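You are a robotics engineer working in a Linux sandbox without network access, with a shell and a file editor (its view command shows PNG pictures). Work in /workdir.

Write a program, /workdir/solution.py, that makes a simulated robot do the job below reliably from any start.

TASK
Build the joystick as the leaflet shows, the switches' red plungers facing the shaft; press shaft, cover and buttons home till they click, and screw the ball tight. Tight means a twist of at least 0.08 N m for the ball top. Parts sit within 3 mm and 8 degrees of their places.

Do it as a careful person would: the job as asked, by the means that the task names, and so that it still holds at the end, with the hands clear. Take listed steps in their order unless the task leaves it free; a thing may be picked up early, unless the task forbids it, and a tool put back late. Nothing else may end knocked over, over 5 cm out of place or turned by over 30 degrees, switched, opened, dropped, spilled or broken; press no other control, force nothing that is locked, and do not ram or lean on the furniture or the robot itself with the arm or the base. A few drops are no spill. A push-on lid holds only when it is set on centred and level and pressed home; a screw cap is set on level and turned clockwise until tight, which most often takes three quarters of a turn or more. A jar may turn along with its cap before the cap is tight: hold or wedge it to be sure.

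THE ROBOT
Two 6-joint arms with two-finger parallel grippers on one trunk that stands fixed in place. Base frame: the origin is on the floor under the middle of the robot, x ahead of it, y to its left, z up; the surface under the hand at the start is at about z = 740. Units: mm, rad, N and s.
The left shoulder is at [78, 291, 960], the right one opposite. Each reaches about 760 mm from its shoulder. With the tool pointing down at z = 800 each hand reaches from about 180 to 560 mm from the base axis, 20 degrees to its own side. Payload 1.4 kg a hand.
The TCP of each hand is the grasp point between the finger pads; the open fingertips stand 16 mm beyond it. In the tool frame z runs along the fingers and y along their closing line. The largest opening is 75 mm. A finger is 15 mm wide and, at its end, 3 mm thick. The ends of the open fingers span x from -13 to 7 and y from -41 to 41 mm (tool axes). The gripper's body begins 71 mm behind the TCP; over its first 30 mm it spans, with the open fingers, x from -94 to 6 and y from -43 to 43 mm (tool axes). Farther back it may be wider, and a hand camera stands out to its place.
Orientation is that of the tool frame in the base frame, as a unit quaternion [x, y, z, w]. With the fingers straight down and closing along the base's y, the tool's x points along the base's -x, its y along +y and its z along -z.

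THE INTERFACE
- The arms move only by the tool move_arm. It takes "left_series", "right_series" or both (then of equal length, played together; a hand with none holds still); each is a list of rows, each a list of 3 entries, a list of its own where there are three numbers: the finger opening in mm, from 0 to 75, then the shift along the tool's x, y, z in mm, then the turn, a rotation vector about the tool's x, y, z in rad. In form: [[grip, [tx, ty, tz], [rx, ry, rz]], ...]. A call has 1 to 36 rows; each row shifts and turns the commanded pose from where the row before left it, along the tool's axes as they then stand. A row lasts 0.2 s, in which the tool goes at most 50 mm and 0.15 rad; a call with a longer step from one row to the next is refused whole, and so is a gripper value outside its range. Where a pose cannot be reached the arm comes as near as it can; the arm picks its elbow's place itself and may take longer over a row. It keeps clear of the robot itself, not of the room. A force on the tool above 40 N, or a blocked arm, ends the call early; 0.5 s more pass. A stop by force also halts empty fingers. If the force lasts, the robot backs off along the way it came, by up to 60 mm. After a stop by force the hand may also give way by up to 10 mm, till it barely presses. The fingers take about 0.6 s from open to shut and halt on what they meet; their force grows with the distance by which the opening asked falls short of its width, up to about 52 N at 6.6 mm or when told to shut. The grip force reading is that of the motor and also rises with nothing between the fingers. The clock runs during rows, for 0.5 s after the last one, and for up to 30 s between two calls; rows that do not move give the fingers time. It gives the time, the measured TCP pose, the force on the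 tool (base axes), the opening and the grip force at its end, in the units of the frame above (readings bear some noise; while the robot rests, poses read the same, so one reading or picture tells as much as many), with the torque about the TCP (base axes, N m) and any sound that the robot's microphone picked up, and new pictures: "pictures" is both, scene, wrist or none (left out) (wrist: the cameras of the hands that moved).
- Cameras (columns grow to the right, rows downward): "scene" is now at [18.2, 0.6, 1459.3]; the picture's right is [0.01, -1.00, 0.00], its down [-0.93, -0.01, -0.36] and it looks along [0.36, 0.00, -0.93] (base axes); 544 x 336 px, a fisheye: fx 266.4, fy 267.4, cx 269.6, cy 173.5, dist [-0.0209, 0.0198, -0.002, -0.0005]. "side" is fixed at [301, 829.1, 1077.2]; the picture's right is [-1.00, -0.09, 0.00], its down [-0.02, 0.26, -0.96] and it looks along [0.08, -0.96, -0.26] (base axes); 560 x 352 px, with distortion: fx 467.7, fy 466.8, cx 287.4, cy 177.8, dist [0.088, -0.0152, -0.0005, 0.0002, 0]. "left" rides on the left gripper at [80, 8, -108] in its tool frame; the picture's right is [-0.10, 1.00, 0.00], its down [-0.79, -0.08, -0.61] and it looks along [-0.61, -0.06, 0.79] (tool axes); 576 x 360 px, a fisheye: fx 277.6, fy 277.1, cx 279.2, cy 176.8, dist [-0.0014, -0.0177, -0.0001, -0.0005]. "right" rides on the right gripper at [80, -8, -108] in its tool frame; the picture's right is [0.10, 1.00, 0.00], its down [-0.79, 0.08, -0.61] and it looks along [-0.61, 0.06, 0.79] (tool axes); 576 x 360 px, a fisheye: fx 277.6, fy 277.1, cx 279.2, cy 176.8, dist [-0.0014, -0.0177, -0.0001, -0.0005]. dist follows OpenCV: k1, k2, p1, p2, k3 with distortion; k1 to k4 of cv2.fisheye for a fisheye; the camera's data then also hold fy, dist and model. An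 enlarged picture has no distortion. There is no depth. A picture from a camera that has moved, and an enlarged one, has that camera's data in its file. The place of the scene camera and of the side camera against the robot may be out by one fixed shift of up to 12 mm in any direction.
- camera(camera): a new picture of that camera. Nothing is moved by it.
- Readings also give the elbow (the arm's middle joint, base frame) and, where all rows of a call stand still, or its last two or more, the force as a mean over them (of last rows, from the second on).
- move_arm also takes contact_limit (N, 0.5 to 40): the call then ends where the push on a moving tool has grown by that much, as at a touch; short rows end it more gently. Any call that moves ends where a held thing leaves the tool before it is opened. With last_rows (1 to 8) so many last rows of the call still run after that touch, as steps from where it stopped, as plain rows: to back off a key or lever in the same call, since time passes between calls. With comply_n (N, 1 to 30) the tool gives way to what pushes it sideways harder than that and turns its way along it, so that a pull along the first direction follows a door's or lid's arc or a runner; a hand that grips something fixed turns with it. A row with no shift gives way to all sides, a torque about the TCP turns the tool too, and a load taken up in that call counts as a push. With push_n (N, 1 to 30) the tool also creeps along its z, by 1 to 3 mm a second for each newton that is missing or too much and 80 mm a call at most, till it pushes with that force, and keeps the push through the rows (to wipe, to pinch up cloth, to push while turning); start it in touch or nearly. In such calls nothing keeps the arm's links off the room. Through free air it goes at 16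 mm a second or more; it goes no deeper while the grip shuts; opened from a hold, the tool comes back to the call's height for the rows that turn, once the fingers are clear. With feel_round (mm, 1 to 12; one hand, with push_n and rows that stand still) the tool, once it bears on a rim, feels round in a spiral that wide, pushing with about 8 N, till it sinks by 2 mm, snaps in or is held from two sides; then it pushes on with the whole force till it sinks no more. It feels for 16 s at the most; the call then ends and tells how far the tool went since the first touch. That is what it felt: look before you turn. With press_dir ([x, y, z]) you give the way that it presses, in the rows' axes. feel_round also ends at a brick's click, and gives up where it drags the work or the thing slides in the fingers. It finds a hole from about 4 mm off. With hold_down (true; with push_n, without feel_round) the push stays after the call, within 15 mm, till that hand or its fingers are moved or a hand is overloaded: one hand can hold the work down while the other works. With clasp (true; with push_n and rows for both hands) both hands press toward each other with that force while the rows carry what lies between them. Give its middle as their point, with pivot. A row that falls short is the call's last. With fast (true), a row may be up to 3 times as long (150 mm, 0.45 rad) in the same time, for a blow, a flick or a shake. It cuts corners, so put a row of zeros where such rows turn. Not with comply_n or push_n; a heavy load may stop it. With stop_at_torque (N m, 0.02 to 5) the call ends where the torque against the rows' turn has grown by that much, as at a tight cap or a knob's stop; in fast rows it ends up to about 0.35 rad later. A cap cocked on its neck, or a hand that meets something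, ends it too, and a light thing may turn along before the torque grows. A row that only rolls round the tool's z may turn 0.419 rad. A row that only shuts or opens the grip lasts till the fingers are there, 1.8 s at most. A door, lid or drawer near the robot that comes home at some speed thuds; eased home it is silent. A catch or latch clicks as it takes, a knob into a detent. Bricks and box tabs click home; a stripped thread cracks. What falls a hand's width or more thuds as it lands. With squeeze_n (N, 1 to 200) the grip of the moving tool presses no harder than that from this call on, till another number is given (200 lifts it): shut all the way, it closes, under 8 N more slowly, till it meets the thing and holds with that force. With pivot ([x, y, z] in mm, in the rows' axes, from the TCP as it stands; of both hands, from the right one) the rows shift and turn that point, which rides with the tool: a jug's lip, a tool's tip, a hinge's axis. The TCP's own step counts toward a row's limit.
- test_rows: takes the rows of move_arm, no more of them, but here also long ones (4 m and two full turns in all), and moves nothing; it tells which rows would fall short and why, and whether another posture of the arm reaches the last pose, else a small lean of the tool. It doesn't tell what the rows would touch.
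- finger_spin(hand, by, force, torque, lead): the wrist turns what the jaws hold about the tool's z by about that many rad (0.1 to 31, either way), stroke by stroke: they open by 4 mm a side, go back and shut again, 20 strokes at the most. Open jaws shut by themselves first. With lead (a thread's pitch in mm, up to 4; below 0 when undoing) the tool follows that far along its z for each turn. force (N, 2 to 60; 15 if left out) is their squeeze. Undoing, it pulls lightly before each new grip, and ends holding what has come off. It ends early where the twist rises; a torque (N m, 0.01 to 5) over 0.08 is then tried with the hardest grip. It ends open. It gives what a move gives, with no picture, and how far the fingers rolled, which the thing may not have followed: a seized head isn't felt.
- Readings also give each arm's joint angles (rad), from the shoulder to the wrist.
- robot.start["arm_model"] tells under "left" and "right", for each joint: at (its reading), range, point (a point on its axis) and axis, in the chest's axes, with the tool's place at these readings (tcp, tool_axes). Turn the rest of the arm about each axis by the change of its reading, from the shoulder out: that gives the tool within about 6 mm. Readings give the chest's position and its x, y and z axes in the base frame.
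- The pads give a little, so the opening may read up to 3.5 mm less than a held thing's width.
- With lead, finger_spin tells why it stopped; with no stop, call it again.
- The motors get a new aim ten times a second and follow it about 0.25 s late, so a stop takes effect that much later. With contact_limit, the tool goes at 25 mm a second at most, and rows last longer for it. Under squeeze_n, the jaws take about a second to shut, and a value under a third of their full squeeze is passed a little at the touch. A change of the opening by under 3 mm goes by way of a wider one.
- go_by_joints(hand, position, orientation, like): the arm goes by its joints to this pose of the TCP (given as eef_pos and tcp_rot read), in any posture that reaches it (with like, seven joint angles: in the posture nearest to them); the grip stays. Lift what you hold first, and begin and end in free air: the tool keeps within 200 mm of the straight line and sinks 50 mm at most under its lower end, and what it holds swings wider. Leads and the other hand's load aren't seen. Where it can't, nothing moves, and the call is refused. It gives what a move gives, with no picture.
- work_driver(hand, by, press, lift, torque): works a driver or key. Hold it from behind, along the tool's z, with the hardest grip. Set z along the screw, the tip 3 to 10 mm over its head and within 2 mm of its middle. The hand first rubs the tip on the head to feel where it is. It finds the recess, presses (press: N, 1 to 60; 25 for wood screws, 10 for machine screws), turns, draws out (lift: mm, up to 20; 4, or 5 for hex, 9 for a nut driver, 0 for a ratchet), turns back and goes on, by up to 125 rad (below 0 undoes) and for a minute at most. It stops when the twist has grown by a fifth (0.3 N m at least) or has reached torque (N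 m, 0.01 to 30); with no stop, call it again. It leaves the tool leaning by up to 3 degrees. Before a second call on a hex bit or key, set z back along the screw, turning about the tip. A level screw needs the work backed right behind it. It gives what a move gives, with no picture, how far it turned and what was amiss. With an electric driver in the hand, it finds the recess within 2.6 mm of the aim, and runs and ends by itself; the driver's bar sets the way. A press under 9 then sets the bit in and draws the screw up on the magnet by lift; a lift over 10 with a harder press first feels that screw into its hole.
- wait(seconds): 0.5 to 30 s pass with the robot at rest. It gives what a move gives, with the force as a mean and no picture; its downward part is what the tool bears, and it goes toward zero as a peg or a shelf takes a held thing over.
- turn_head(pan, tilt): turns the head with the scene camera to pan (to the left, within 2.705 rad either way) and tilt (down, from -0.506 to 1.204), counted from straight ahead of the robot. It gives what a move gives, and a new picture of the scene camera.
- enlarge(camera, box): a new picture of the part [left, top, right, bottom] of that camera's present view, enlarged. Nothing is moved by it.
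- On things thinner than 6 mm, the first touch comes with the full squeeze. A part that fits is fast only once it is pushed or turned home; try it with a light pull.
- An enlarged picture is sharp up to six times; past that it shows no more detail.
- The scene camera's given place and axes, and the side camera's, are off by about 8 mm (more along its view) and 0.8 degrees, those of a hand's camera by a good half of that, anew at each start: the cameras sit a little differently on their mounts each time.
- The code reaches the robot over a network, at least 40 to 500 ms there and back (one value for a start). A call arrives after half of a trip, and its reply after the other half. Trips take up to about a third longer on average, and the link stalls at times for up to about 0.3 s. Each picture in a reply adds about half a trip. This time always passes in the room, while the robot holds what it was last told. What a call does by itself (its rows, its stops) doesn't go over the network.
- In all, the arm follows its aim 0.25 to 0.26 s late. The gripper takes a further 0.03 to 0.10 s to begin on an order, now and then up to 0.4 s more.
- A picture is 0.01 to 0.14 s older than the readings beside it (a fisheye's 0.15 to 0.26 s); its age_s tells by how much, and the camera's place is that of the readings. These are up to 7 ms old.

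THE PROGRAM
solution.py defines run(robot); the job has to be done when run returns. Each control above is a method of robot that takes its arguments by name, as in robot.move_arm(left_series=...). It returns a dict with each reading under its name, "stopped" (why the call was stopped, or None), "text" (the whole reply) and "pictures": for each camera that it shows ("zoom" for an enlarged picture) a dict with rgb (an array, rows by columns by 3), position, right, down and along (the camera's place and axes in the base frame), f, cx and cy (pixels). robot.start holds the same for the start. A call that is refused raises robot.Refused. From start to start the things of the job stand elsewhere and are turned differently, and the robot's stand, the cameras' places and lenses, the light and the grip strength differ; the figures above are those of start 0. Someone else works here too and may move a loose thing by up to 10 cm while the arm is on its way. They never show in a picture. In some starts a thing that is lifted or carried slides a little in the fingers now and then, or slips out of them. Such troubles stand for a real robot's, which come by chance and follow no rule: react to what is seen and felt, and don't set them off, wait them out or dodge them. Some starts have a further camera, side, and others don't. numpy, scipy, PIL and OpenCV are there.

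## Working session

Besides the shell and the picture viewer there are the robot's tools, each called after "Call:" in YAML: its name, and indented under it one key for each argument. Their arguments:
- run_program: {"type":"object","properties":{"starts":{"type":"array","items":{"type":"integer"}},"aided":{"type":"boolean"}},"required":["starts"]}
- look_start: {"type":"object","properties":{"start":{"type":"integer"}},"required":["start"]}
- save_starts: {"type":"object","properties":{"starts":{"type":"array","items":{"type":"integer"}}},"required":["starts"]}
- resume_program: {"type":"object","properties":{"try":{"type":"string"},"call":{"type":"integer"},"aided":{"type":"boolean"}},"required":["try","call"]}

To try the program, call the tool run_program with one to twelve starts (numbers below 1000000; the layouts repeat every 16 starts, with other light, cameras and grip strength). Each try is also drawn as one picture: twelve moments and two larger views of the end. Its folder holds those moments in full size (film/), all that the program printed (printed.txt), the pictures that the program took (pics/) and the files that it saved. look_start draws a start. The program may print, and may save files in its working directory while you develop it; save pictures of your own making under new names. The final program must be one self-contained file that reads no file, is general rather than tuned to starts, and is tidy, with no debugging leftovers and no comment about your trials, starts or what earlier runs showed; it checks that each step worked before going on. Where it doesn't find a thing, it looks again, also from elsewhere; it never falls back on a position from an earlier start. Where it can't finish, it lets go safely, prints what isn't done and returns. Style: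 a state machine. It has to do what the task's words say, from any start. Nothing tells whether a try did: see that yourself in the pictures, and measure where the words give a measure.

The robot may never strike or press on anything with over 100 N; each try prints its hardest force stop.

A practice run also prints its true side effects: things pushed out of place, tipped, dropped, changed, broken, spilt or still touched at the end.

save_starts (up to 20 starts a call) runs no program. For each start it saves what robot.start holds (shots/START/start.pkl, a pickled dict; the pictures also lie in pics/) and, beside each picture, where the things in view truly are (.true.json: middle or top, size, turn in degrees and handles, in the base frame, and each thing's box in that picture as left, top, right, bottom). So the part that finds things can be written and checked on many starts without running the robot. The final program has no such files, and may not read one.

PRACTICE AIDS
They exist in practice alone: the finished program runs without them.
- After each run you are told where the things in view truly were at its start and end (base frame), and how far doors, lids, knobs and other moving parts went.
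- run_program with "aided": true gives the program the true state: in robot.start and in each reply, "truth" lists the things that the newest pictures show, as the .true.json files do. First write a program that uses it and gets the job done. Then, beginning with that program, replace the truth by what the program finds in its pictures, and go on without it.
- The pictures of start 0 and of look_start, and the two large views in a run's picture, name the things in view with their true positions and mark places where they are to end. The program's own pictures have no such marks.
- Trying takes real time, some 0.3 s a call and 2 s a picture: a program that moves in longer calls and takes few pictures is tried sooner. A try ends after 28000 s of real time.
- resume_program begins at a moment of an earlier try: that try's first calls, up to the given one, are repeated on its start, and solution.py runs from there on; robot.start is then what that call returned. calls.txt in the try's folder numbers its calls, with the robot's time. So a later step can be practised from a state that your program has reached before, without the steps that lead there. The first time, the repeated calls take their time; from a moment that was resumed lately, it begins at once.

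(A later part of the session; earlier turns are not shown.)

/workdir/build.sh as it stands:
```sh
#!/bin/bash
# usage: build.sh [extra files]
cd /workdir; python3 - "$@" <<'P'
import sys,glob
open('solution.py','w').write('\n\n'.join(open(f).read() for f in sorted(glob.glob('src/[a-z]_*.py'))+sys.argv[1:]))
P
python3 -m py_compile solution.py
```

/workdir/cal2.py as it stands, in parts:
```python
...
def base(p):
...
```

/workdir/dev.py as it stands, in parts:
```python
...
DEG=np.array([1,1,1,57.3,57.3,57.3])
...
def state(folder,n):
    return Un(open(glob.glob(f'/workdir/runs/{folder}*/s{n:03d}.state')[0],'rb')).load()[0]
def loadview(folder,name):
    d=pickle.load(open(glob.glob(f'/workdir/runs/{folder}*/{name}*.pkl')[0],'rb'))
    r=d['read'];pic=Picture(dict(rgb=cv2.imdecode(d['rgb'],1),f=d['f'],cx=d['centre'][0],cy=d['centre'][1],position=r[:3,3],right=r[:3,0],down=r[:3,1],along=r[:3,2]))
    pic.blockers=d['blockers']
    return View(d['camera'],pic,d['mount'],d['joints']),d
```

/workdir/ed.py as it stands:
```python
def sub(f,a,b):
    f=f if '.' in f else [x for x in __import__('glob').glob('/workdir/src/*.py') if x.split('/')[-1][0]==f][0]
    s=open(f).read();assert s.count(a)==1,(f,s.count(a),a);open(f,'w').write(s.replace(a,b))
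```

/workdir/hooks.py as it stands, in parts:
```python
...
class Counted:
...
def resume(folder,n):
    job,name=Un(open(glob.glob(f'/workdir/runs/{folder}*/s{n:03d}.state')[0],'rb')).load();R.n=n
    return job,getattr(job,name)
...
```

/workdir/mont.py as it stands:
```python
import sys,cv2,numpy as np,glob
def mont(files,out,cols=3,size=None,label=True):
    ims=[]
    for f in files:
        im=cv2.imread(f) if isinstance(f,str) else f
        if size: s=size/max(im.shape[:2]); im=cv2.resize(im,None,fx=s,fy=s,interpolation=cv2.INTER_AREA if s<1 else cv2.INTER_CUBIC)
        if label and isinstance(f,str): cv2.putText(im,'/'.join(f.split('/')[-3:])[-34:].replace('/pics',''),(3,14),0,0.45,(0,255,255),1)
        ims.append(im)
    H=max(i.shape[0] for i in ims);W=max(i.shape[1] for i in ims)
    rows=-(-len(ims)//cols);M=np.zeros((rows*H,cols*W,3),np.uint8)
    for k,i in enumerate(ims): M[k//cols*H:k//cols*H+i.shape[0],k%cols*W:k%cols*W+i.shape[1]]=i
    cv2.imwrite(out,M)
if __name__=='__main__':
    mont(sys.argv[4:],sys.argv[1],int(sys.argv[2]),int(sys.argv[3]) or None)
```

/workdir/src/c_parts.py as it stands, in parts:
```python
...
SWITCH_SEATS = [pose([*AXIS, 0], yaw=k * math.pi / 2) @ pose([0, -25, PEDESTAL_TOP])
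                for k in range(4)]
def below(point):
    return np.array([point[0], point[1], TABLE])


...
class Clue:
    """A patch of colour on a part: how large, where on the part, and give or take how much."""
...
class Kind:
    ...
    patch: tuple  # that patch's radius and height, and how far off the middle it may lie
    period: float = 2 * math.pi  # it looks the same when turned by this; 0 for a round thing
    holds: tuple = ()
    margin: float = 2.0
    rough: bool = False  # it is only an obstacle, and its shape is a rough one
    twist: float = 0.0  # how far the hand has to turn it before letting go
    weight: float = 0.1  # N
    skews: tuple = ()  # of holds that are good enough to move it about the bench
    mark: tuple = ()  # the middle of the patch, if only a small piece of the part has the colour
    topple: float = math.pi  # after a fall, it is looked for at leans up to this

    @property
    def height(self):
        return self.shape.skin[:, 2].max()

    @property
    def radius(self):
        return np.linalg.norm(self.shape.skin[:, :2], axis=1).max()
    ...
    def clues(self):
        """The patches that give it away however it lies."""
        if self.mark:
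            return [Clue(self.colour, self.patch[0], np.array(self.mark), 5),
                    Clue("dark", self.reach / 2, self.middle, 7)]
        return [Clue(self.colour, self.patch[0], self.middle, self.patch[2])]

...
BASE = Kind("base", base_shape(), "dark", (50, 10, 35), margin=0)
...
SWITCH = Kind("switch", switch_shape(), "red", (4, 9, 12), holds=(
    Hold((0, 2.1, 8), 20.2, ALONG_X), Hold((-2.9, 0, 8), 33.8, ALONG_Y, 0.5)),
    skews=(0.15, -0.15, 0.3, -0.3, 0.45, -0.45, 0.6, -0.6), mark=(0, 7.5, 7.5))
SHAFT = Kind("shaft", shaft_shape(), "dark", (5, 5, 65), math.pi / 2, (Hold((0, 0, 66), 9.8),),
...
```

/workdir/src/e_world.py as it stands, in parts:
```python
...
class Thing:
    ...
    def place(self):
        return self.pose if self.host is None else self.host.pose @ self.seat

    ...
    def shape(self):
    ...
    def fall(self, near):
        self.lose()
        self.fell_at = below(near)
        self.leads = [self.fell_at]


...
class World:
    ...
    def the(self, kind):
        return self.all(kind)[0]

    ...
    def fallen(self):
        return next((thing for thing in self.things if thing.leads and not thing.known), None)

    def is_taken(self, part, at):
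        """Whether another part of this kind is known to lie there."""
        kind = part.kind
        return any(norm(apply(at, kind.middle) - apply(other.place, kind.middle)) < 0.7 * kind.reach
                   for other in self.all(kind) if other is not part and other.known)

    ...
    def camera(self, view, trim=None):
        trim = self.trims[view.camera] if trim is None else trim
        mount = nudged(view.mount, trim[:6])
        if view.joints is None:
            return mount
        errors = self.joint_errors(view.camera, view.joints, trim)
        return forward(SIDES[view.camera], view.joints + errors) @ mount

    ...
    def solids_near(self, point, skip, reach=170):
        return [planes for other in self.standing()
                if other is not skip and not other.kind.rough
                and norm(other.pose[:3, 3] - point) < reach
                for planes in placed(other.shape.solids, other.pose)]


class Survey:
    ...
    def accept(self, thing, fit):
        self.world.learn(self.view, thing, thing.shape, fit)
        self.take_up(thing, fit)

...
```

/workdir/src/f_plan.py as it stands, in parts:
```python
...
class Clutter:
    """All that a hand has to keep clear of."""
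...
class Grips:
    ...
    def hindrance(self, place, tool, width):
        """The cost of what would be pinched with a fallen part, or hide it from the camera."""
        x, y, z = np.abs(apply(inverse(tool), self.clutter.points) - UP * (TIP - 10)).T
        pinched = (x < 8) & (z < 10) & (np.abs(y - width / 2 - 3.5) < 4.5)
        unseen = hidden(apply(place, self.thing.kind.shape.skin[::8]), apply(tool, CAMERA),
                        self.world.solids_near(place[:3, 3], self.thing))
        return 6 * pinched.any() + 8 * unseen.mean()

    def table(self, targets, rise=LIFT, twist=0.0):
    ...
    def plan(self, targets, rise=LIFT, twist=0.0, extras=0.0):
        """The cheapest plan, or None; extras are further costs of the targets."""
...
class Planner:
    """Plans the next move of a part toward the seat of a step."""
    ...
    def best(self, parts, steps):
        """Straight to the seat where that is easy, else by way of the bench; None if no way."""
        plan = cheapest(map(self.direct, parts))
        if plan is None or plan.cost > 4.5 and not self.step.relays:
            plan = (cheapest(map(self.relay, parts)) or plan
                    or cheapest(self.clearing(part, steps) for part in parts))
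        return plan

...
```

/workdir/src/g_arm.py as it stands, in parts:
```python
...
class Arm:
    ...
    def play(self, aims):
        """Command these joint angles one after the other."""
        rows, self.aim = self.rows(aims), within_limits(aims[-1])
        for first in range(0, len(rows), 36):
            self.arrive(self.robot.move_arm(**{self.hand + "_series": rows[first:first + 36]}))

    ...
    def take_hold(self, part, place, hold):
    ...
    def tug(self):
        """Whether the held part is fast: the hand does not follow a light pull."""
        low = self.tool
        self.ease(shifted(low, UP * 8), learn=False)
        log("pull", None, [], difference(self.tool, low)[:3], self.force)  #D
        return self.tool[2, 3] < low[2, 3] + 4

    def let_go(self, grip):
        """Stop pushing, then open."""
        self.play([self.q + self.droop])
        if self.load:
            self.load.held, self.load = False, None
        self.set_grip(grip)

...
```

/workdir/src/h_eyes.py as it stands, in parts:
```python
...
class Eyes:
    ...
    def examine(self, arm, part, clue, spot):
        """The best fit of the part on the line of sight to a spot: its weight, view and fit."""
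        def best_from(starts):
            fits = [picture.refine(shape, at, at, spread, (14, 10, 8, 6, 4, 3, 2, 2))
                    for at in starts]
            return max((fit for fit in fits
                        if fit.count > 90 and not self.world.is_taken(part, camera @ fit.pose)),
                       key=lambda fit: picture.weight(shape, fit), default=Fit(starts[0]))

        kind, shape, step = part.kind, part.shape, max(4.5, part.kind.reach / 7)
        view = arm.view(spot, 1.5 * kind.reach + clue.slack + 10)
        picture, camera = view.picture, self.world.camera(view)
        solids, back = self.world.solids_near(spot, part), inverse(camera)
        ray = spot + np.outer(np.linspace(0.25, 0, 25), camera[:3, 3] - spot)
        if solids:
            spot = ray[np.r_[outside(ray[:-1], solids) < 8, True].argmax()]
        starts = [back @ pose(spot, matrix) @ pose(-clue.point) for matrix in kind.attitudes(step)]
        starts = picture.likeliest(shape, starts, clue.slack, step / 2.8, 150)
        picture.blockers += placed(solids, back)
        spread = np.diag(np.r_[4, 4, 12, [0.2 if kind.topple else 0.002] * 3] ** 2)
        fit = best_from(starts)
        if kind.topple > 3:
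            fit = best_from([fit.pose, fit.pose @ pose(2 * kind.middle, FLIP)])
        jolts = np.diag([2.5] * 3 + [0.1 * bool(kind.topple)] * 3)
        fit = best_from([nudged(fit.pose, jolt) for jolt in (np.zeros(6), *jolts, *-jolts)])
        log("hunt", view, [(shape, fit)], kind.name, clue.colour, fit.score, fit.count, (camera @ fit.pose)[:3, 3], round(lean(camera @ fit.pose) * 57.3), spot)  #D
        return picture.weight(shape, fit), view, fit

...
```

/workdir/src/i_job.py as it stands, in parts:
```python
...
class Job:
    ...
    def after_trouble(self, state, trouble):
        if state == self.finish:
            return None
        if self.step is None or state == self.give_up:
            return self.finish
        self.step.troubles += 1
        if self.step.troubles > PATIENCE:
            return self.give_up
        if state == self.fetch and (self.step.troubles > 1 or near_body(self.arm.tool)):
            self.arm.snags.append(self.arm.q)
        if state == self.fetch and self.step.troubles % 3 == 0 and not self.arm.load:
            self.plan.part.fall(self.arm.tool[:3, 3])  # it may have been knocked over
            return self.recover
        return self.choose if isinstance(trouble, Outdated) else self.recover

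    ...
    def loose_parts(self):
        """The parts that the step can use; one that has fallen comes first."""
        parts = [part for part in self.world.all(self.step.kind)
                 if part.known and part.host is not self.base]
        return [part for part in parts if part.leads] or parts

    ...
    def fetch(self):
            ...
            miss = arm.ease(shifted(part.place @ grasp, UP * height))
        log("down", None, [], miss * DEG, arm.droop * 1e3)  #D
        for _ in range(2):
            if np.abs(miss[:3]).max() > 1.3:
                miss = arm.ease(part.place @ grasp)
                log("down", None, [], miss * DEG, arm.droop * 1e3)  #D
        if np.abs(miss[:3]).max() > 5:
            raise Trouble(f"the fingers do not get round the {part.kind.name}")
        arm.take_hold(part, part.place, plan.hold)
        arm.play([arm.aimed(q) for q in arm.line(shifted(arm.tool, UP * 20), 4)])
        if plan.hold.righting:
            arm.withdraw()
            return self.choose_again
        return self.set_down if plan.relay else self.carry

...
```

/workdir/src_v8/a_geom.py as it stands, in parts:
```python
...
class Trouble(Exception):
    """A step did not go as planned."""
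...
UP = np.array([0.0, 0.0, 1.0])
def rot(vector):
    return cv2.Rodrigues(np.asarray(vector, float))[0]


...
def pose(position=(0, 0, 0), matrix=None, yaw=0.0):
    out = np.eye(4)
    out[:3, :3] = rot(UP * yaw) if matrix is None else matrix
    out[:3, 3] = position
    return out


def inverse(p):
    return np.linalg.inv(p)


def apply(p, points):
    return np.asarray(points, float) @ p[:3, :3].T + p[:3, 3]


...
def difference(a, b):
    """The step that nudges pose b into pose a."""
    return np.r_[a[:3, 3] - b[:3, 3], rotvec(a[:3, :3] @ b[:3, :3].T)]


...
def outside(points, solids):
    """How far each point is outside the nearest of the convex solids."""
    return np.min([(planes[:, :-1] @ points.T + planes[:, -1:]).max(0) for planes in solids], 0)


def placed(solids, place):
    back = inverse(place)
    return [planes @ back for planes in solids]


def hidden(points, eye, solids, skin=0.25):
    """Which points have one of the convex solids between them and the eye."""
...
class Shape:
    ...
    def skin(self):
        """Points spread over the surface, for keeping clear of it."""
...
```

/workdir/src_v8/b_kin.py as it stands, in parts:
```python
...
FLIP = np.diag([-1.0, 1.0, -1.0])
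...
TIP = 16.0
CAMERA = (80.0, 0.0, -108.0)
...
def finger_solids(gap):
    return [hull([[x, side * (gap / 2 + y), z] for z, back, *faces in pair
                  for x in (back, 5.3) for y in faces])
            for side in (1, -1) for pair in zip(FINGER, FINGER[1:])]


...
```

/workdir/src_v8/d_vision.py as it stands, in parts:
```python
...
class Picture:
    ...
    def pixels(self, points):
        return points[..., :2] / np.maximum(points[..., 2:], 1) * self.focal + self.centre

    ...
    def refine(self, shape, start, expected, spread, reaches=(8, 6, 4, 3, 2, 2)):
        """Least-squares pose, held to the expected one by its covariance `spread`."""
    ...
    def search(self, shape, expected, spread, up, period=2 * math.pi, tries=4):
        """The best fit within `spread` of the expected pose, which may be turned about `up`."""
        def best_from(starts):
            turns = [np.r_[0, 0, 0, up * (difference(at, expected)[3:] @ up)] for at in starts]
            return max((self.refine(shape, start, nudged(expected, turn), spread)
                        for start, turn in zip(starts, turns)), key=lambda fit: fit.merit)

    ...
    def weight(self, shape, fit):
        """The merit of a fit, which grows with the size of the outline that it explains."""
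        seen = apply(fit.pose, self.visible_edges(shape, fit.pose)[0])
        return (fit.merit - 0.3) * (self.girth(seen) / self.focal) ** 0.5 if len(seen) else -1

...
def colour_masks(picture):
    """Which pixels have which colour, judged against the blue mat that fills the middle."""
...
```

```bash
cd /workdir && python3 - <<'P'
from ed import sub
sub('e','''        self.fell_at = None
''','')
sub('e','''        self.fell_at = below(near)
        self.leads = [self.fell_at]
''','''        self.leads = [below(near)]
''')
sub('i','''                    anew = part.fell_at is None or step.troubles % 4 > 1
                    part.leads = [below(self.base.pose[:3, 3]) if anew else part.fell_at]
''','''                    part.fall(self.base.pose[:3, 3])
''')
sub('i','''            for part in parts:
                if part.fell_at is not None:
                    part.fall(part.fell_at)  # something else may have been taken for it
''','''            if step.troubles > 1:
                parts[0].fall(parts[0].place[:3, 3])  # something else may have been taken for it
''')
P
cat > go.py <<'P'
def run(robot):
    global R
    R=Counted(robot)
    key=round(robot.start['clock'])
    f,n=min((('049_start234',133,178),('049_start239',178,262),('049_start235',659,CL)),key=lambda c:abs(c[2]-key))[:2]
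    job,st=resume(f,n)
    for a in job.arms.values(): a.snags=[]
    step=job.step;accept=Job.accept
    def acc(self):
        accept(self);return self.finish
    acc.__name__='accept';Job.accept=acc
    job.run(st)
    print(' '*3000)
P
c=$(grep "== seek call 659" runs/049_start235/printed.txt | awk '{print $6}'); sed -i "s/CL/$c/" go.py; grep -n "seek call" runs/049_start235/printed.txt; ./build.sh hooks.py go.py
```

```text
226:== seek call 296 clock 456 real 469
245:== seek call 325 clock 491 real 509
470:== seek call 617 clock 967 real 969
491:== seek call 659 clock 1058 real 1058
```

Call:
resume_program:
  try: "049_start234"
  call: 133
  aided: true

```text
start 234: the program ran to its end; ended at 704 s after 310 calls; force stops 1, the hardest at 43 N; side effects: js switch3 on the floor; js base on the floor; picture: runs/050_start234/film.png
truly, at the start (base frame, mm): joystick base middle [481.0, 80.0, 756.0], turned -90.0 degrees; micro switch middle [344.0, -93.0, 745.0], turned 88.0 degrees; micro switch middle [386.0, 43.0, 745.0], turned -81.0 degrees; micro switch middle [378.0, 220.0, 745.0], turned -89.0 degrees; micro switch middle [330.0, 76.0, 745.0], turned 56.0 degrees; actuator ring middle [557.0, -25.0, 746.0], turned 46.0 degrees; dust sleeve middle [307.0, -13.0, 756.0], turned -13.0 degrees; steel shaft middle [490.0, -20.0, 791.0], turned -120.0 degrees; joystick cover middle [597.0, 275.0, 764.0], turned -161.0 degrees; fire button middle [484.0, 271.0, 754.0], turned -141.0 degrees; fire button middle [601.0, 74.0, 754.0], turned -130.0 degrees; ball top middle [387.0, -13.0, 757.0], turned 5.0 degrees; address label middle [563.0, 435.0, 815.0], turned -90.0 degrees; parts holder middle [477.0, -43.0, 748.0],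 turned -120.0 degrees; brown mailer right inner wall middle [424.0, 556.0, 741.0], turned to 0.0 degrees (shut 90.0, open 0.0); label feeder middle [607.0, 435.0, 777.0], turned -90.0 degrees
truly, at the end (base frame, mm): joystick base middle [267.0, 205.0, 16.0], turned 63.0 degrees; micro switch middle [344.0, -93.0, 745.0], turned 88.0 degrees; micro switch middle [370.0, 48.0, 745.0], turned -61.0 degrees; micro switch middle [307.0, 297.0, 745.0], turned -89.0 degrees; micro switch middle [48.0, 46.0, 5.0], turned 36.0 degrees; actuator ring middle [557.0, -25.0, 746.0], turned 46.0 degrees; dust sleeve middle [307.0, -13.0, 756.0], turned -13.0 degrees; steel shaft middle [490.0, -20.0, 791.0], turned -120.0 degrees; joystick cover middle [597.0, 275.0, 764.0], turned -161.0 degrees; fire button middle [484.0, 271.0, 754.0], turned -141.0 degrees; fire button middle [601.0, 74.0, 754.0], turned -130.0 degrees; ball top middle [387.0, -13.0, 757.0], turned 5.0 degrees; brown mailer right front ear middle [347.0, 623.0, 741.0], turned to -0.0 degrees (shut 90.0, open 0.0); brown mailer right inner wall middle [424.0, 556.0, 741.0], turned to 0.0 degrees (shut 90.0, open 0.0); brown mailer right wall top middle [424.0, 585.0, 741.0], turned to 0.0 degrees (shut 90.0, open 0.0); brown mailer right outer wall middle [424.0, 615.0, 741.0], turned to -0.0 degrees (shut 90.0, open 0.0)
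truly, parts that move: brown mailer right inner wall turns from 90 (shut) to 0 (open) degrees: 0 at the start, 0 to 0 on the way, 0 at the end; brown mailer right front ear turns from 90 (shut) to 0 (open) degrees: -0 at the start, -0 to -0 on the way, -0 at the end; brown mailer right wall top turns from 90 (shut) to 0 (open) degrees: 0 at the start, 0 to 0 on the way, 0 at the end; brown mailer right outer wall turns from 90 (shut) to 0 (open) degrees: -0 at the start, -0 to -0 on the way, -0 at the end; brown mailer right back ear turns from 90 (shut) to 0 (open) degrees: 0 at the start, 0 to 0 on the way, 0 at the end
```

Call:
resume_program:
  try: "049_start239"
  call: 178
  aided: true

```text
start 239: the program ran to its end; ended at 1023 s after 360 calls; force stops 0; side effects: none; picture: runs/051_start239/film.png
truly, at the start (base frame, mm): joystick base middle [379.0, -34.0, 756.0], turned -87.0 degrees; micro switch middle [379.0, -148.0, 745.0], turned -103.0 degrees; micro switch middle [486.0, -71.0, 745.0], turned 65.0 degrees; micro switch middle [317.0, -137.0, 745.0], turned 104.0 degrees; micro switch middle [324.0, -198.0, 745.0], turned -12.0 degrees; actuator ring middle [219.0, -4.0, 746.0], turned 117.0 degrees; dust sleeve middle [216.0, -61.0, 756.0], turned -10.0 degrees; steel shaft middle [457.0, -161.0, 791.0], turned -85.0 degrees; joystick cover middle [359.0, 104.0, 764.0], turned -74.0 degrees; fire button middle [299.0, -276.0, 754.0], turned -172.0 degrees; fire button middle [330.0, 283.0, 754.0], turned -43.0 degrees; ball top middle [488.0, 96.0, 757.0], turned 54.0 degrees; address label middle [463.0, 335.0, 815.0], turned -90.0 degrees; brown mailer right inner wall middle [324.0, 456.0, 741.0],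 turned to 0.0 degrees (shut 90.0, open 0.0); brown mailer right wall top middle [324.0, 485.0, 741.0], turned to 0.0 degrees (shut 90.0, open 0.0); brown mailer right outer wall middle [324.0, 515.0, 741.0], turned to -0.0 degrees (shut 90.0, open 0.0)
truly, at the end (base frame, mm): joystick base middle [379.0, -34.0, 756.0], turned -87.0 degrees; micro switch middle [393.0, -56.0, 769.0], turned -177.0 degrees; micro switch middle [397.0, -10.0, 769.0], turned 3.0 degrees; micro switch middle [372.0, -31.0, 769.0], turned 95.0 degrees; micro switch middle [419.0, -35.0, 769.0], turned -87.0 degrees; actuator ring middle [219.0, -4.0, 746.0], turned 117.0 degrees; dust sleeve middle [216.0, -61.0, 756.0], turned -10.0 degrees; steel shaft middle [457.0, -161.0, 791.0], turned -85.0 degrees; joystick cover middle [359.0, 104.0, 764.0], turned -74.0 degrees; fire button middle [299.0, -276.0, 754.0], turned -172.0 degrees; fire button middle [330.0, 282.0, 754.0], turned -43.0 degrees; ball top middle [488.0, 96.0, 757.0], turned 54.0 degrees; brown mailer right front ear middle [247.0, 523.0, 741.0], turned to -0.0 degrees (shut 90.0, open 0.0); brown mailer right inner wall middle [324.0, 456.0, 741.0], turned to 0.0 degrees (shut 90.0, open 0.0); brown mailer right wall top middle [324.0, 485.0, 741.0], turned to 0.0 degrees (shut 90.0, open 0.0); brown mailer right outer wall middle [324.0, 515.0, 741.0], turned to -0.0 degrees (shut 90.0, open 0.0)
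truly, parts that move: brown mailer right inner wall turns from 90 (shut) to 0 (open) degrees: 0 at the start, 0 to 0 on the way, 0 at the end; brown mailer right wall top turns from 90 (shut) to 0 (open) degrees: 0 at the start, 0 to 0 on the way, 0 at the end; brown mailer right outer wall turns from 90 (shut) to 0 (open) degrees: -0 at the start, -0 to -0 on the way, -0 at the end; brown mailer right front ear turns from 90 (shut) to 0 (open) degrees: -0 at the start, -0 to -0 on the way, -0 at the end
```

Call:
resume_program:
  try: "049_start235"
  call: 659
  aided: true

```text
start 235: the program ran to its end; ended at 1258 s after 120 calls; force stops 0; side effects: none; picture: runs/052_start235/film.png
truly, at the start (base frame, mm): joystick base middle [516.0, 21.0, 756.0], turned -93.0 degrees; micro switch middle [370.0, -37.0, 745.0], turned -141.0 degrees; micro switch middle [388.0, 50.0, 745.0], turned 163.0 degrees; micro switch middle [574.0, -122.0, 745.0], turned 102.0 degrees; micro switch middle [297.0, 173.0, 745.0], turned 110.0 degrees; actuator ring middle [410.0, -136.0, 746.0], turned -15.0 degrees; dust sleeve middle [325.0, -157.0, 756.0], turned 30.0 degrees; steel shaft middle [479.0, -109.0, 791.0], turned -97.0 degrees; joystick cover middle [424.0, 240.0, 764.0], turned 108.0 degrees; fire button middle [502.0, 139.0, 754.0], turned 117.0 degrees; fire button middle [266.0, 273.0, 754.0], turned 68.0 degrees; ball top middle [578.0, -179.0, 757.0], turned -162.0 degrees; parts holder middle [476.0, -136.0, 748.0], turned -97.0 degrees; address label middle [513.0, 385.0, 815.0], turned -90.0 degrees; label feeder middle [557.0, 385.0, 777.0], turned -90.0 degrees; brown mailer right inner wall middle [374.0, 506.0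, 741.0], turned to 0.0 degrees (shut 90.0, open 0.0)
truly, at the end (base frame, mm): joystick base middle [516.0, 21.0, 756.0], turned -93.0 degrees; micro switch middle [555.0, 16.0, 769.0], turned -92.0 degrees; micro switch middle [528.0, -2.0, 769.0], turned 177.0 degrees; micro switch middle [536.0, 43.0, 769.0], turned -3.0 degrees; micro switch middle [509.0, 24.0, 769.0], turned 87.0 degrees; actuator ring middle [532.0, 20.0, 770.0], turned -32.0 degrees; dust sleeve middle [532.0, 20.0, 817.0], turned -165.0 degrees; steel shaft middle [532.0, 20.0, 797.0], turned -94.0 degrees; joystick cover middle [516.0, 21.0, 777.0], turned -93.0 degrees; fire button middle [473.0, 45.0, 783.0], turned 100.0 degrees; fire button middle [471.0, 1.0, 783.0], turned -55.0 degrees; ball top middle [578.0, -179.0, 757.0], turned -162.0 degrees; brown mailer right front ear middle [297.0, 573.0, 741.0], turned to -0.0 degrees (shut 90.0, open 0.0); brown mailer right inner wall middle [374.0, 506.0, 741.0], turned to 0.0 degrees (shut 90.0, open 0.0); brown mailer right wall top middle [374.0, 535.0, 741.0], turned to 0.0 degrees (shut 90.0, open 0.0); brown mailer right outer wall middle [374.0, 565.0, 741.0], turned to -0.0 degrees (shut 90.0, open 0.0)
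truly, parts that move: brown mailer right inner wall turns from 90 (shut) to 0 (open) degrees: 0 at the start, 0 to 0 on the way, 0 at the end; brown mailer right front ear turns from 90 (shut) to 0 (open) degrees: -0 at the start, -0 to -0 on the way, -0 at the end; brown mailer right wall top turns from 90 (shut) to 0 (open) degrees: 0 at the start, 0 to 0 on the way, 0 at the end; brown mailer right outer wall turns from 90 (shut) to 0 (open) degrees: -0 at the start, -0 to -0 on the way, -0 at the end
```

```bash
cd /workdir && cp final_v2.py solution.py && for d in runs/05[0-2]_start*; do echo "## $d"; grep " plan \|Trouble\|Not done\| fallen \| tip \| grip \|Error" $d/printed.txt | cut -c1-130 | head -24; done
```

```text
## runs/050_start234
147 fallen switch [496.5  64.8 764.5] 0 [-14.8   5.9   0.9  -0.   -0.2  10.8]
151 plan switch 2 switch left (0, 2.1, 8) 0.38 6.69 [496.5  64.8 764.5] True 0.0 1.0
164 grip 21.8 20.2
Trouble in set_down: stopped in row 15 (left hand): the force on the tool passed its limit at 43 N (the readings are from after th
202 fallen switch [297.9 160.8 764.5] 1 [-12.8   5.5   0.7  -0.5   0.1   9.6]
204 plan switch 2 switch left (0, 2.1, 8) 0.38 3.97 [297.9 160.8 764.5] False 0.0 1.0
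215 grip 22.0 20.2
Trouble in carry: the base is not where it was
Trouble in carry: the base is not where it was
318 plan switch 2 switch left (-2.9, 0, 8) -0.0 2.22 [330.1 298.9 739.8] False 0.0 1.0
327 grip 32.9 33.8
Trouble in carry: the base is not where it was
Trouble in look_around: the base is not found
Trouble in look_around: the base is not found
Not done: switch 2, switch 3, switch 4, shaft, ring, cover, button 1, button 2, sleeve, ball
## runs/051_start239
189 fallen switch [384.7  21.9 750.2] 179 [-40.4 -11.5 -13.3  32.2 176.3   0.1]
189 plan switch 4 switch right [-2.9  0.   5.5] -0.43 17.63 [384.7  21.9 750.2] True 0.15 1.0
197 grip 33.4 33.8
204 tip 121 [ 0.3  0.6  1.5  0.3 -0.1  0.1]
219 fallen switch [ 401.8 -288.4  749.6] 180 [ 271.    -5.4  -13.7 -178.6   17.1   -0.4]
219 plan switch 4 switch right [-2.9  0.   5.5] -0.82 11.89 [ 401.8 -288.4  749.6] True 0.0 1.0
228 grip 32.6 33.8
235 tip 98 [-0.7 -0.6  0.2  0.2  0.1 -0. ]
250 fallen switch [ 400.  -297.2  749.8] 90 [280.4  -8.6 -13.4  -0.7  89.9  -3.1]
250 plan switch 4 switch right [-2.9  0.   5.5] 0.97 4.29 [ 400.  -297.2  749.8] True 0.0 1.0
258 grip 32.4 33.8
269 tip 9 [ 0.3 -0.5 -0.1  0.2  0.2 -0.1]
291 fallen switch [ 280.3 -179.2  750. ] 180 [ 158.1 -124.4  -14.1 -179.7    4.4    0.1]
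295 plan switch 4 switch right [-2.9  0.   5.5] -0.82 12.25 [ 280.3 -179.2  750. ] True -0.15 1.0
306 grip 33.5 33.8
315 tip 99 [-0.8 -0.2  1.3 -0.   0.1  0. ]
338 fallen switch [ 402.3 -297.8  748. ] 90 [281.2  -6.4 -15.5   0.2  90.2   0.3]
338 plan switch 4 switch right [-2.9  0.   5.5] 0.97 4.13 [ 402.3 -297.8  748. ] True 0.0 1.0
Trouble in fetch: the switch is not where it was
355 plan switch 4 switch right [-2.9  0.   5.5] -0.72 5.23 [ 400.8 -296.3  747.5] True -0.3 1.0
363 grip 32.9 33.8
370 tip 9 [-0.3  1.1  0.   0.2  0.3  0. ]
387 fallen switch [ 357.9 -204.3  749.9] 180 [ 185.3  -46.3  -14.2 -174.1  -44.8   -0.5]
387 plan switch 4 switch right [-2.9  0.   5.5] 0.6 12.2 [ 357.9 -204.3  749.9] True 0.0 1.0
## runs/052_start235
697 fallen sleeve [331.9 158.6 757.7] 111 [-126.4 -205.2  -43.5  -81.7  -73.9    3. ]
697 plan sleeve sleeve left [ 0.   0.  19.5] 1.33 4.31 [331.9 158.6 757.7] True 0.0 1.0
707 grip 15.7 17
718 tip 29 [ 0.8 -0.5  0.2 -0.2 -0.   0.3]
740 fallen sleeve [280.4 151.4 739.5] 1 [-117.3 -256.3  -62.1   -0.3    0.1    6.9]
741 plan sleeve sleeve left (0, 0, 22) 0.38 2.22 [280.4 151.4 739.5] False 0.0 1.0
754 grip 15.7 17
Not done: ball
```

```bash
cd /workdir; cat > pl7.py <<'P'
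from dev import *
Arm.confinement=lambda s,t:0.0
job=state('049_start234',147);w=job.world
for a in job.arms.values(): a.snags=[]
parts=job.loose_parts();p=Planner(w,job.step).best(parts,job.steps)
t=p.part.place@p.grasp;print(p.hold,p.cost,TIP)
b=w.the(BASE);pins=np.array([apply(b.pose@s,[x,y,7]) for s in SWITCH_SEATS for x,y in((10,4),(-10,-4))])
print('pins in part',apply(inverse(p.part.place),pins).round(1).tolist())
L=apply(inverse(t),Clutter(w,p.part).points);print(L[(abs(L[:,0])<12)&(abs(L[:,1])<20)&(L[:,2]<19)].round(1).tolist())
P
python3 pl7.py; sed -n '/^class Hold/,/^@dataclass/p;/^def switch_shape/,/^$/p' src/c_parts.py; grep "hunt\|see switch" runs/051_start239/printed.txt | sed -n 9,14p | cut -c1-110; ls runs/051_start239/v2[45]*.jpg; grep -A1 "250 fallen" runs/051_start239/printed.txt | tail -1 | cut -c1-130
```

```text
Hold(point=(0, 2.1, 8), width=20.2, yaws=(0, 3.141592653589793), cost=0.0, pad=(-0.5, 0, 10.3), skew=0.0, righting=False) 6.682622028530688 16.0
pins in part [[-26.4, 5.3, 6.0], [-30.5, 26.5, 6.1], [2.0, -11.3, 6.0], [-19.1, -15.4, 6.0], [18.6, 17.1, 6.1], [22.8, -4.0, 6.0], [-9.8, 33.7, 6.2], [11.4, 37.8, 6.2]]
[[10.7, 16.9, 16.0], [7.2, 16.2, 17.4], [3.6, 15.4, 18.8], [11.8, 16.1, 15.6], [8.6, 13.5, 16.8], [4.6, 12.7, 18.4], [9.4, 9.2, 16.6], [5.4, 8.4, 18.1], [10.1, 4.9, 16.3], [6.2, 4.1, 17.9], [11.3, 3.2, 15.8], [7.8, 2.4, 17.2], [4.2, 1.7, 18.6], [8.6, -2.0, 16.9], [4.8, -2.8, 18.4], [11.1, -7.3, 16.4], [7.0, -8.1, 18.0], [-0.6, -11.9, 16.3], [9.4, -13.0, 17.1], [5.4, -13.8, 18.7], [-1.7, -13.7, 16.8], [10.1, -17.3, 16.8], [6.1, -18.1, 18.4]]
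def switch_shape():
    """The plunger points along y."""
    shape = Shape(1.0)
    shape.block(28, 16, 0, 10, corner=1.6)
    for hole in [(10, 4), (-10, -4)]:
        shape.ring(1.79, 10, hole)
        shape.ring(1.79, 0, hole)
    shape.loop(rectangle(6.1, 5.1, (0, 5.5)), 10)
    shape.block(6, 4.25, 2.6, 7.6, (0, 10.12))
    shape.spacing = 2.0
    for y in (3.9, -3.9):
        shape.block(6, 0.8, 2.5, 7.4, (-17, y))
    shape.spacing = 1.0
    return shape

class Hold:
    """A way to hold a part: between which point, how wide, the camera facing which ways."""
    point: tuple
    width: float
    yaws: tuple = tuple(np.arange(24) * math.pi / 12)
    cost: float = 0.0
    pad: tuple = (-0.5, 0, 10.3)  # where that point lies in the tool's frame
    skew: float = 0.0  # the angle between the jaws and the part's sides
    righting: bool = False  # it is a hold on a part that does not stand upright

    @property
    def spread(self):
        """How wide the part is for the jaws that come down round it."""
        return self.width + 20 * abs(self.skew)

    @property
    def sides(self):
        """The directions in which the jaws can close on the part."""
        return at_height(np.c_[-np.sin(self.yaws), np.cos(self.yaws)], 0)

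    def squared(self, held):
        """The part's pose in the tool's frame once the jaws lie flat on it."""
        side = max(self.sides @ held[:3, :3].T, key=lambda side: side[1])
        point = apply(held, self.point)
        return pose(point, swing(side, [0, 1, 0])) @ pose(-point) @ held

    def grasp(self, yaw, tilt):
        """The tool in the part's frame."""
        return hand_down(self.point, yaw + self.skew, tilt) @ inverse(pose(self.pad))


@dataclass
246 hunt switch red 0.86 249 [ 399.4 -297.1  750.5] 90 [ 404.3 -301.4  749. ]
250 see switch 0.63 251 [ 0.9 -0.2 -1.4 -0.  -0.4  0.4]
254 see switch 0.76 241 [-0.8 -1.1  1.   0.2 -0.2 -1.1]
256 see switch 0.69 202 [-0.2  0.1  0.9 -0.   0.   0.3]
285 hunt switch red 0.79 280 [ 279.9 -178.1  749.8] 180 [ 279.8 -187.1  749. ]
291 see switch 0.83 270 [ 1.7 -1.6  0.6  0.3 -0.2 -0.3]
runs/051_start239/v245_survey.jpg
runs/051_start239/v246_hunt.jpg
runs/051_start239/v250_see.jpg
runs/051_start239/v254_see.jpg
runs/051_start239/v256_see.jpg
   T ('k base', 379, -34, 756, -87, 0) ('switch', 393, -56, 769, -177, 0) ('switch', 406, -291, 750, 1, 90) ('switch', 372, -31, 7
```

```bash
cd /workdir && sed -n '/^def base_shape/,/^$/p' src/c_parts.py; python3 mont.py /tmp/m.png 3 400 runs/051_start239/v246_hunt.jpg runs/051_start239/v250_see.jpg runs/051_start239/v256_see.jpg >/dev/null
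```

```text
def base_shape():
    shape = Shape(2.0)
    shape.block(94.8, 130.6, 2.2, PLATE_TOP, corner=6.5)
    shape.loop(rectangle(59.75, 27.75, (0, -44)), 13.9)
    for hole in BUTTON_HOLES:
        shape.ring(5.8, 14.7, hole)
    shape.block(22.7, 22.7, PLATE_TOP, SOCKET_TOP, AXIS, foot=False)
    shape.loop(rectangle(13.6, 13.6, AXIS), SOCKET_TOP)
    pedestal = Shape(1.5)
    pedestal.block(28.05, 16.05, PLATE_TOP - PEDESTAL_TOP, 0)
    for pin in [(10, 4), (-10, -4)]:
        pedestal.cone((1.48, 0), (1.48, 7.0), pin, rims=(False, False))
    for seat in SWITCH_SEATS:
        shape.add(pedestal, seat)
    return shape
```

View /tmp/m.png

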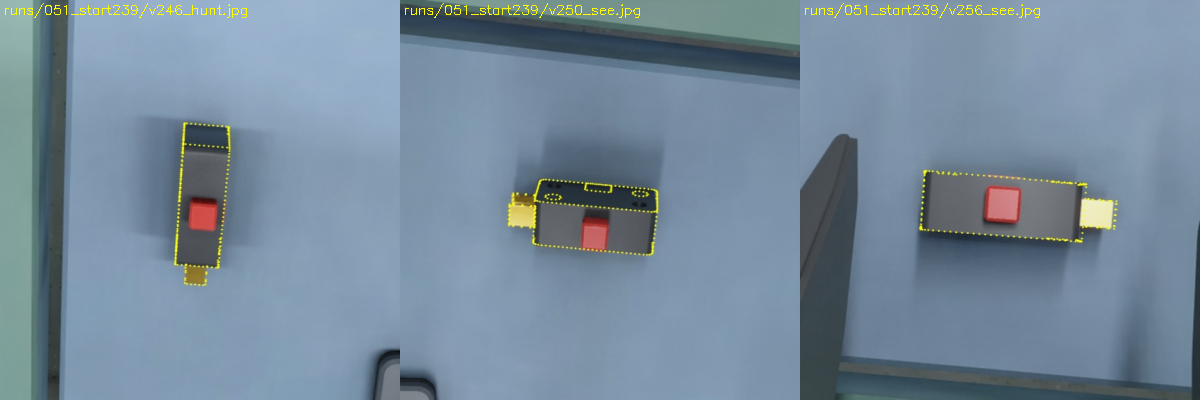

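```bash
cd /workdir && sed -n '/^class Clue/,/^$/p' src/c_parts.py; sed -n '/^def colour_masks/,/^$/p' src/d_vision.py; python3 - <<'P'
from ed import sub
sub('f','''        x, y, z = np.abs(apply(inverse(tool), self.clutter.points) - UP * (TIP - 10)).T
        pinched = (x < 8) & (z < 10) & (np.abs(y - width / 2 - 3.5) < 4.5)
        unseen = hidden(apply(place, self.thing.kind.shape.skin[::8]), apply(tool, CAMERA),
                        self.world.solids_near(place[:3, 3], self.thing))
        return 6 * pinched.any() + 8 * unseen.mean()
''','''        solids = self.world.solids_near(place[:3, 3], self.thing)
        swept = [(x, side * (width / 2 + y), TIP - 1.5)
                 for x, y, side in product(range(-7, 8, 2), (0.5, 2.5, 4.5, 6.5), (1, -1))]
        pinched = bool(solids) and outside(apply(tool, swept), solids).min() < 0
        unseen = hidden(apply(place, self.thing.kind.shape.skin[::8]), apply(tool, CAMERA), solids)
        return 8 * (pinched + unseen.mean())
''')
sub('i','''        arm.take_hold(part, part.place, plan.hold)
        arm.play(''','''        lies, fallen = part.place, bool(part.leads)
        arm.take_hold(part, lies, plan.hold)
        if fallen and arm.tug():
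            part.fall(lies[:3, 3])
            self.let_go()
            raise Trouble(f"the {part.kind.name} is caught on something")
        arm.play(''')
sub('i','''        if state == self.fetch and self.step.troubles % 3 == 0 and not self.arm.load:''','''        if state == self.fetch and self.step.troubles % 3 == 0 and not self.arm.load:''')
sub('c','''    mark: tuple = ()  # the middle of the patch, if only a small piece of the part has the colour
''','''    marks: tuple = ()  # points on the patch, if only a small piece of the part has the colour
''')
sub('c','''        if self.mark:
            return [Clue(self.colour, self.patch[0], np.array(self.mark), 5),''','''        if self.marks:
            return [Clue(self.colour, self.patch[0], np.mean(self.marks, 0), 5),''')
sub('c''','''-0.6), mark=(0, 7.5, 7.5))''','''-0.6),
    marks=((0, 4.5, 10), (0, 6.5, 10), (0, 12.3, 5), (0, 10.3, 2.6), (3, 10.3, 5), (-3, 10.3, 5)))''')
sub('h','''            return max((fit for fit in fits
                        if fit.count > 90 and not self.world.is_taken(part, camera @ fit.pose)),
''','''            return max((fit for fit in fits if fit.count > 90 and shows_clue(fit.pose)
                        and not self.world.is_taken(part, camera @ fit.pose)),
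''')
sub('h','''        def best_from(starts):
''','''        def shows_clue(at):
            if not kind.marks or clue.colour != kind.colour:
                return True
            marks = apply(at, kind.marks)
            marks = marks[~hidden(marks, np.zeros(3), placed(shape.solids, at))]
            columns, rows = picture.pixels(marks).round().clip(0, picture.size - 1).astype(int).T
            return coloured[rows, columns].any()

        def best_from(starts):
''')
sub('h','''        solids, back = self.world.solids_near(spot, part), inverse(camera)
''','''        solids, back = self.world.solids_near(spot, part), inverse(camera)
        coloured = colour_masks(picture)[clue.colour]
''')
sub('h','''            fit = best_from([fit.pose, fit.pose @ pose(2 * kind.middle, FLIP)])
''','''            fit = best_from([fit.pose @ pose(kind.middle, rot(turn)) @ pose(-kind.middle)
                             for turn in math.pi * np.eye(4, 3)])
''')
P
python3 pl7.py | head -1; cat > hu4.py <<'P'
from dev import *
import re
for f,n in (('051_start239',246),('051_start239',285),('049_start239',185),('049_start234',140),('051_start239',215)):
    g=glob.glob(f'runs/{f}/v{n-2}_hunt.pkl')+glob.glob(f'runs/{f}/v{n-1}_hunt.pkl')+glob.glob(f'runs/{f}/v{n}_hunt.pkl')
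    if not g: continue
    v,d=loadview(f,os.path.basename(g[-1])[:-4]);v.picture.blockers=v.picture.blockers[:len(finger_solids(75))]
    s=max(int(x[-9:-6]) for x in glob.glob(f'runs/{f}/s*.state') if int(x[-9:-6])<n);job=state(f,s);w=job.world
    class A: view=lambda s,*a:v
    part=w.fallen();t0=time.time()
    wt,_,fit=job.eyes.examine(A(),part,SWITCH.clues[0],d['a'][-1]);P=w.camera(v)@fit.pose
    print(f,n,round(fit.score,2),fit.count,P[:3,3],'plunger z',P[2,1].round(2),'top z',P[2,2].round(2),round(time.time()-t0,1))
P
python3 hu4.py
```

```text
class Clue:
    """A patch of colour on a part: how large, where on the part, and give or take how much."""
    colour: str
    radius: float
    point: np.ndarray
    slack: float

def colour_masks(picture):
    """Which pixels have which colour, judged against the blue mat that fills the middle."""
    tone = np.log(cv2.GaussianBlur(picture.rgb.astype(np.float32), (0, 0), 1.0) + 8)
    rows, columns = tone.shape[:2]
    middle = np.s_[rows // 3:rows * 5 // 6:3, columns // 4:columns * 3 // 4:3]
    shown = picture.rgb.any(2)
    mat = np.median(tone[middle][shown[middle]], 0)
    red, green, blue = np.moveaxis(tone - mat, 2, 0)
    warm, leafy = red - blue, green - (red + blue) / 2
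    level = (tone[..., 1] * 40).clip(0, 255).astype(np.uint8)
    glare = (green > 0.1) & (level - cv2.medianBlur(level, 61).astype(int) > 6)
    return {"mat": (abs(warm) < 0.16) & (abs(leafy) < 0.1) & (abs(green) < 0.6) & ~glare,
            "light": ((green > 0.05) & (warm > 0.2) | glare) & (warm < 1.1) & (abs(leafy) < 0.17),
            "dark": (green < -0.25) & (warm > 0.12) & (abs(leafy) < 0.2) & shown,
            "green": (leafy > 0.35) & (warm < 0.8),
            "blue": warm < -0.45,
            "red": (warm > 0.7) & (leafy < -0.1)}

Hold(point=(0, 2.1, 8), width=20.2, yaws=(0, 3.141592653589793), cost=0.0, pad=(-0.5, 0, 10.3), skew=-0.3, righting=False) 7.125927487051859 16.0
051_start239 246 0.74 304 [ 399.22 -307.09  751.12] plunger z 1.0 top z -0.0 11.0
051_start239 285 0.79 280 [ 279.93 -178.06  749.81] plunger z 0.0 top z -1.0 10.7
049_start239 185 0.89 298 [386.42  22.58 750.81] plunger z -0.02 top z -1.0 13.4
049_start234 140 0.49 194 [482.1   86.53 774.83] plunger z 0.23 top z 0.07 13.7
051_start239 215 0.83 292 [ 402.1  -287.12  749.95] plunger z 0.0 top z -1.0 11.0
```

```bash
cd /workdir && python3 - <<'P'
from ed import sub
sub('f','self.hindrance(place, self.tools[k], self.holds[k].spread)','self.hindrance(place, self.tools[k], self.holds[k])')
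sub('f','def hindrance(self, place, tool, width):','def hindrance(self, place, tool, hold):')
sub('f','''        swept = [(x, side * (width / 2 + y), TIP - 1.5)
                 for x, y, side in product(range(-7, 8, 2), (0.5, 2.5, 4.5, 6.5), (1, -1))]
''','''        swept = [(x, side * gap / 2, TIP - 1.5) for x, side in product(range(-7, 8, 2), (1, -1))
                 for gap in np.arange(hold.width + 1, hold.spread + 14, 4)]
''')
P
python3 pl7.py | head -1; sed -i "s/^for f,n in .*/for f,n in (('049_start234',140),):/" hu4.py; cat >> hu4.py <<'P'
    for pt in ((0,7.5,7.5),(0,9,6.3)):
      for col in ('red','dark'):
        wt,_,fit=job.eyes.examine(A(),part,Clue(col,4,np.array(pt),5),d['a'][-1]);v.picture.blockers=v.picture.blockers[:len(finger_solids(75))];print(pt,col,fit.score,(w.camera(v)@fit.pose)[:3,3])
    print(d['a'],apply(w.camera(v)@d['poses'][0],(0,7.5,7.5)))
P
python3 hu4.py
```

```text
Hold(point=(-2.9, 0, 8), width=33.8, yaws=(1.5707963267948966, -1.5707963267948966), cost=0.5, pad=(-0.5, 0, 10.3), skew=0.3, righting=False) 7.445480522935458 16.0
049_start234 140 0.49 194 [482.1   86.53 774.83] plunger z 0.23 top z 0.07 13.1
(0, 7.5, 7.5) red 0.45724907063197023 [483.69  88.84 787.97]
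(0, 7.5, 7.5) dark 0.6823529411764706 [471.23  80.99 781.56]
(0, 9, 6.3) red 0.42394822006472493 [489.63  69.77 780.6 ]
(0, 9, 6.3) dark 0.6810810810810811 [469.46  81.93 785.01]
('switch', 'red', 0.8596491228070176, 285, array([497.22,  65.16, 764.82]), 0, array([484.55,  78.92, 778.87])) [496.75  72.04 772.6 ]
```

```bash
cd /workdir && cat > hu4.py <<'P'
from dev import *
for g in sorted(glob.glob('runs/049_*/v*_hunt.pkl')+glob.glob('runs/051_*/v*_hunt.pkl')):
    f=g.split('/')[1];n=int(os.path.basename(g)[1:4])
    v,d=loadview(f,os.path.basename(g)[:-4]);v.picture.blockers=v.picture.blockers[:len(finger_solids(75))]
    if d['a'][:2]!=('switch','red') or d['a'][2]<0.7: continue
    s=max(int(x[-9:-6]) for x in glob.glob(f'runs/{f}/s???.state') if int(x[-9:-6])<n);job=state(f,s);w=job.world
    class A: view=lambda s,*a:v
    part=w.fallen();t0=time.time();c=w.camera(v)[:3,3];sp=d['a'][-1];sp=c+(sp-c)*(749-c[2])/(sp[2]-c[2])
    wt,_,fit=job.eyes.examine(A(),part,SWITCH.clues[0],sp);P=w.camera(v)@fit.pose
    print(f,n,round(d['a'][2],2),round(fit.score,2),fit.count,(difference(fit.pose,d['poses'][0])*DEG).round(),'plunger z',P[2,1].round(2),'top z',P[2,2].round(2),flush=True)
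P
python3 hu4.py
```

```text
049_start234 140 0.86 0.49 194 [  9.  -5. -27.  87. 138.   6.] plunger z 0.23 top z 0.07
049_start234 217 0.87 0.86 257 [ 0.  0.  0. -0.  0.  0.] plunger z 0.01 top z 1.0
049_start237 165 0.86 0.86 246 [ 0. -0. -0. -0. -0.  0.] plunger z -0.01 top z -1.0
049_start237 205 0.78 0.79 291 [ 0.  0. -0.  0. -0. -0.] plunger z 0.01 top z -1.0
049_start237 265 0.81 0.69 348 [ -1.   1.   3. -15.  -3.  -3.] plunger z 0.97 top z 0.23
049_start237 305 0.86 0.86 276 [ 0.  0. -0.  0. -0.  0.] plunger z 0.02 top z 1.0
049_start239 185 0.89 0.89 298 [ 0. -0.  0.  0. -0. -0.] plunger z -0.02 top z -1.0
051_start239 185 0.89 0.89 298 [-0.  0. -0.  0. -0. -0.] plunger z -0.02 top z -1.0
051_start239 215 0.83 0.83 292 [ 0. -0.  0.  0. -0. -0.] plunger z 0.0 top z -1.0
051_start239 246 0.86 0.74 304 [-10.  -1.  -1. -15. 137. 115.] plunger z 1.0 top z -0.0
051_start239 285 0.79 0.79 280 [-0.  0. -0.  0.  0.  0.] plunger z 0.0 top z -1.0
051_start239 326 0.85 0.76 302 [ -10.    1.   -1.    8. -150.  -94.] plunger z 1.0 top z 0.03
051_start239 334 0.78 0.86 306 [ -1.   8.   7. 179.  13.   7.] plunger z 1.0 top z 0.0
051_start239 383 0.9 0.9 326 [-0.  0. -0.  0.  0.  0.] plunger z 0.01 top z -1.0
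051_start239 422 0.77 0.63 293 [  1.  -0.  -3. -64. -47. -14.] plunger z 0.89 top z 0.22
051_start239 432 0.77 0.77 296 [ 0.  0. -0. -0.  0.  0.] plunger z 1.0 top z 0.0
051_start239 498 0.87 0.86 292 [-0. -0.  0. -0. -0. -0.] plunger z 0.0 top z 1.0
```

```bash
cd /workdir && cat > hu5.py <<'P'
from dev import *
for f,n in (('049_start237',265),('051_start239',422),('051_start239',432),('049_start234',140)):
    v,d=loadview(f,f'v{n}_hunt');p=v.picture;at=d['poses'][0];m=apply(at,SWITCH.marks);h=hidden(m,np.zeros(3),placed(SWITCH.shape.solids,at))
    c,r=p.pixels(m).round().astype(int).T;red=colour_masks(p)['red']
    print(f,n,~h*1,red[r,c]*1,red.sum(),p.rgb[r,c].tolist(),p.weight(SWITCH.shape,p.refine(SWITCH.shape,at,at,np.eye(6)*1e-4)))
P
python3 hu5.py
```

```text
049_start237 265 [0 0 1 1 0 1] [1 1 1 1 1 1] 2022 [[238, 81, 74], [174, 55, 52], [234, 75, 67], [133, 22, 21], [226, 66, 59], [104, 19, 18]] 0.29565227993694737
051_start239 422 [1 1 0 0 0 0] [0 0 0 0 0 0] 1954 [[61, 55, 62], [50, 60, 69], [45, 48, 53], [44, 48, 52], [45, 48, 52], [42, 46, 50]] 0.245638371874193
051_start239 432 [1 1 1 0 1 0] [1 1 1 1 1 1] 2267 [[105, 39, 49], [109, 40, 50], [191, 74, 74], [190, 75, 76], [35, 4, 5], [185, 60, 60]] 0.26028073227944376
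049_start234 140 [1 1 1 0 0 1] [1 1 1 1 1 1] 5366 [[208, 43, 33], [209, 44, 34], [97, 19, 17], [96, 16, 13], [198, 40, 31], [41, 7, 6]] 0.33914068360836913
```

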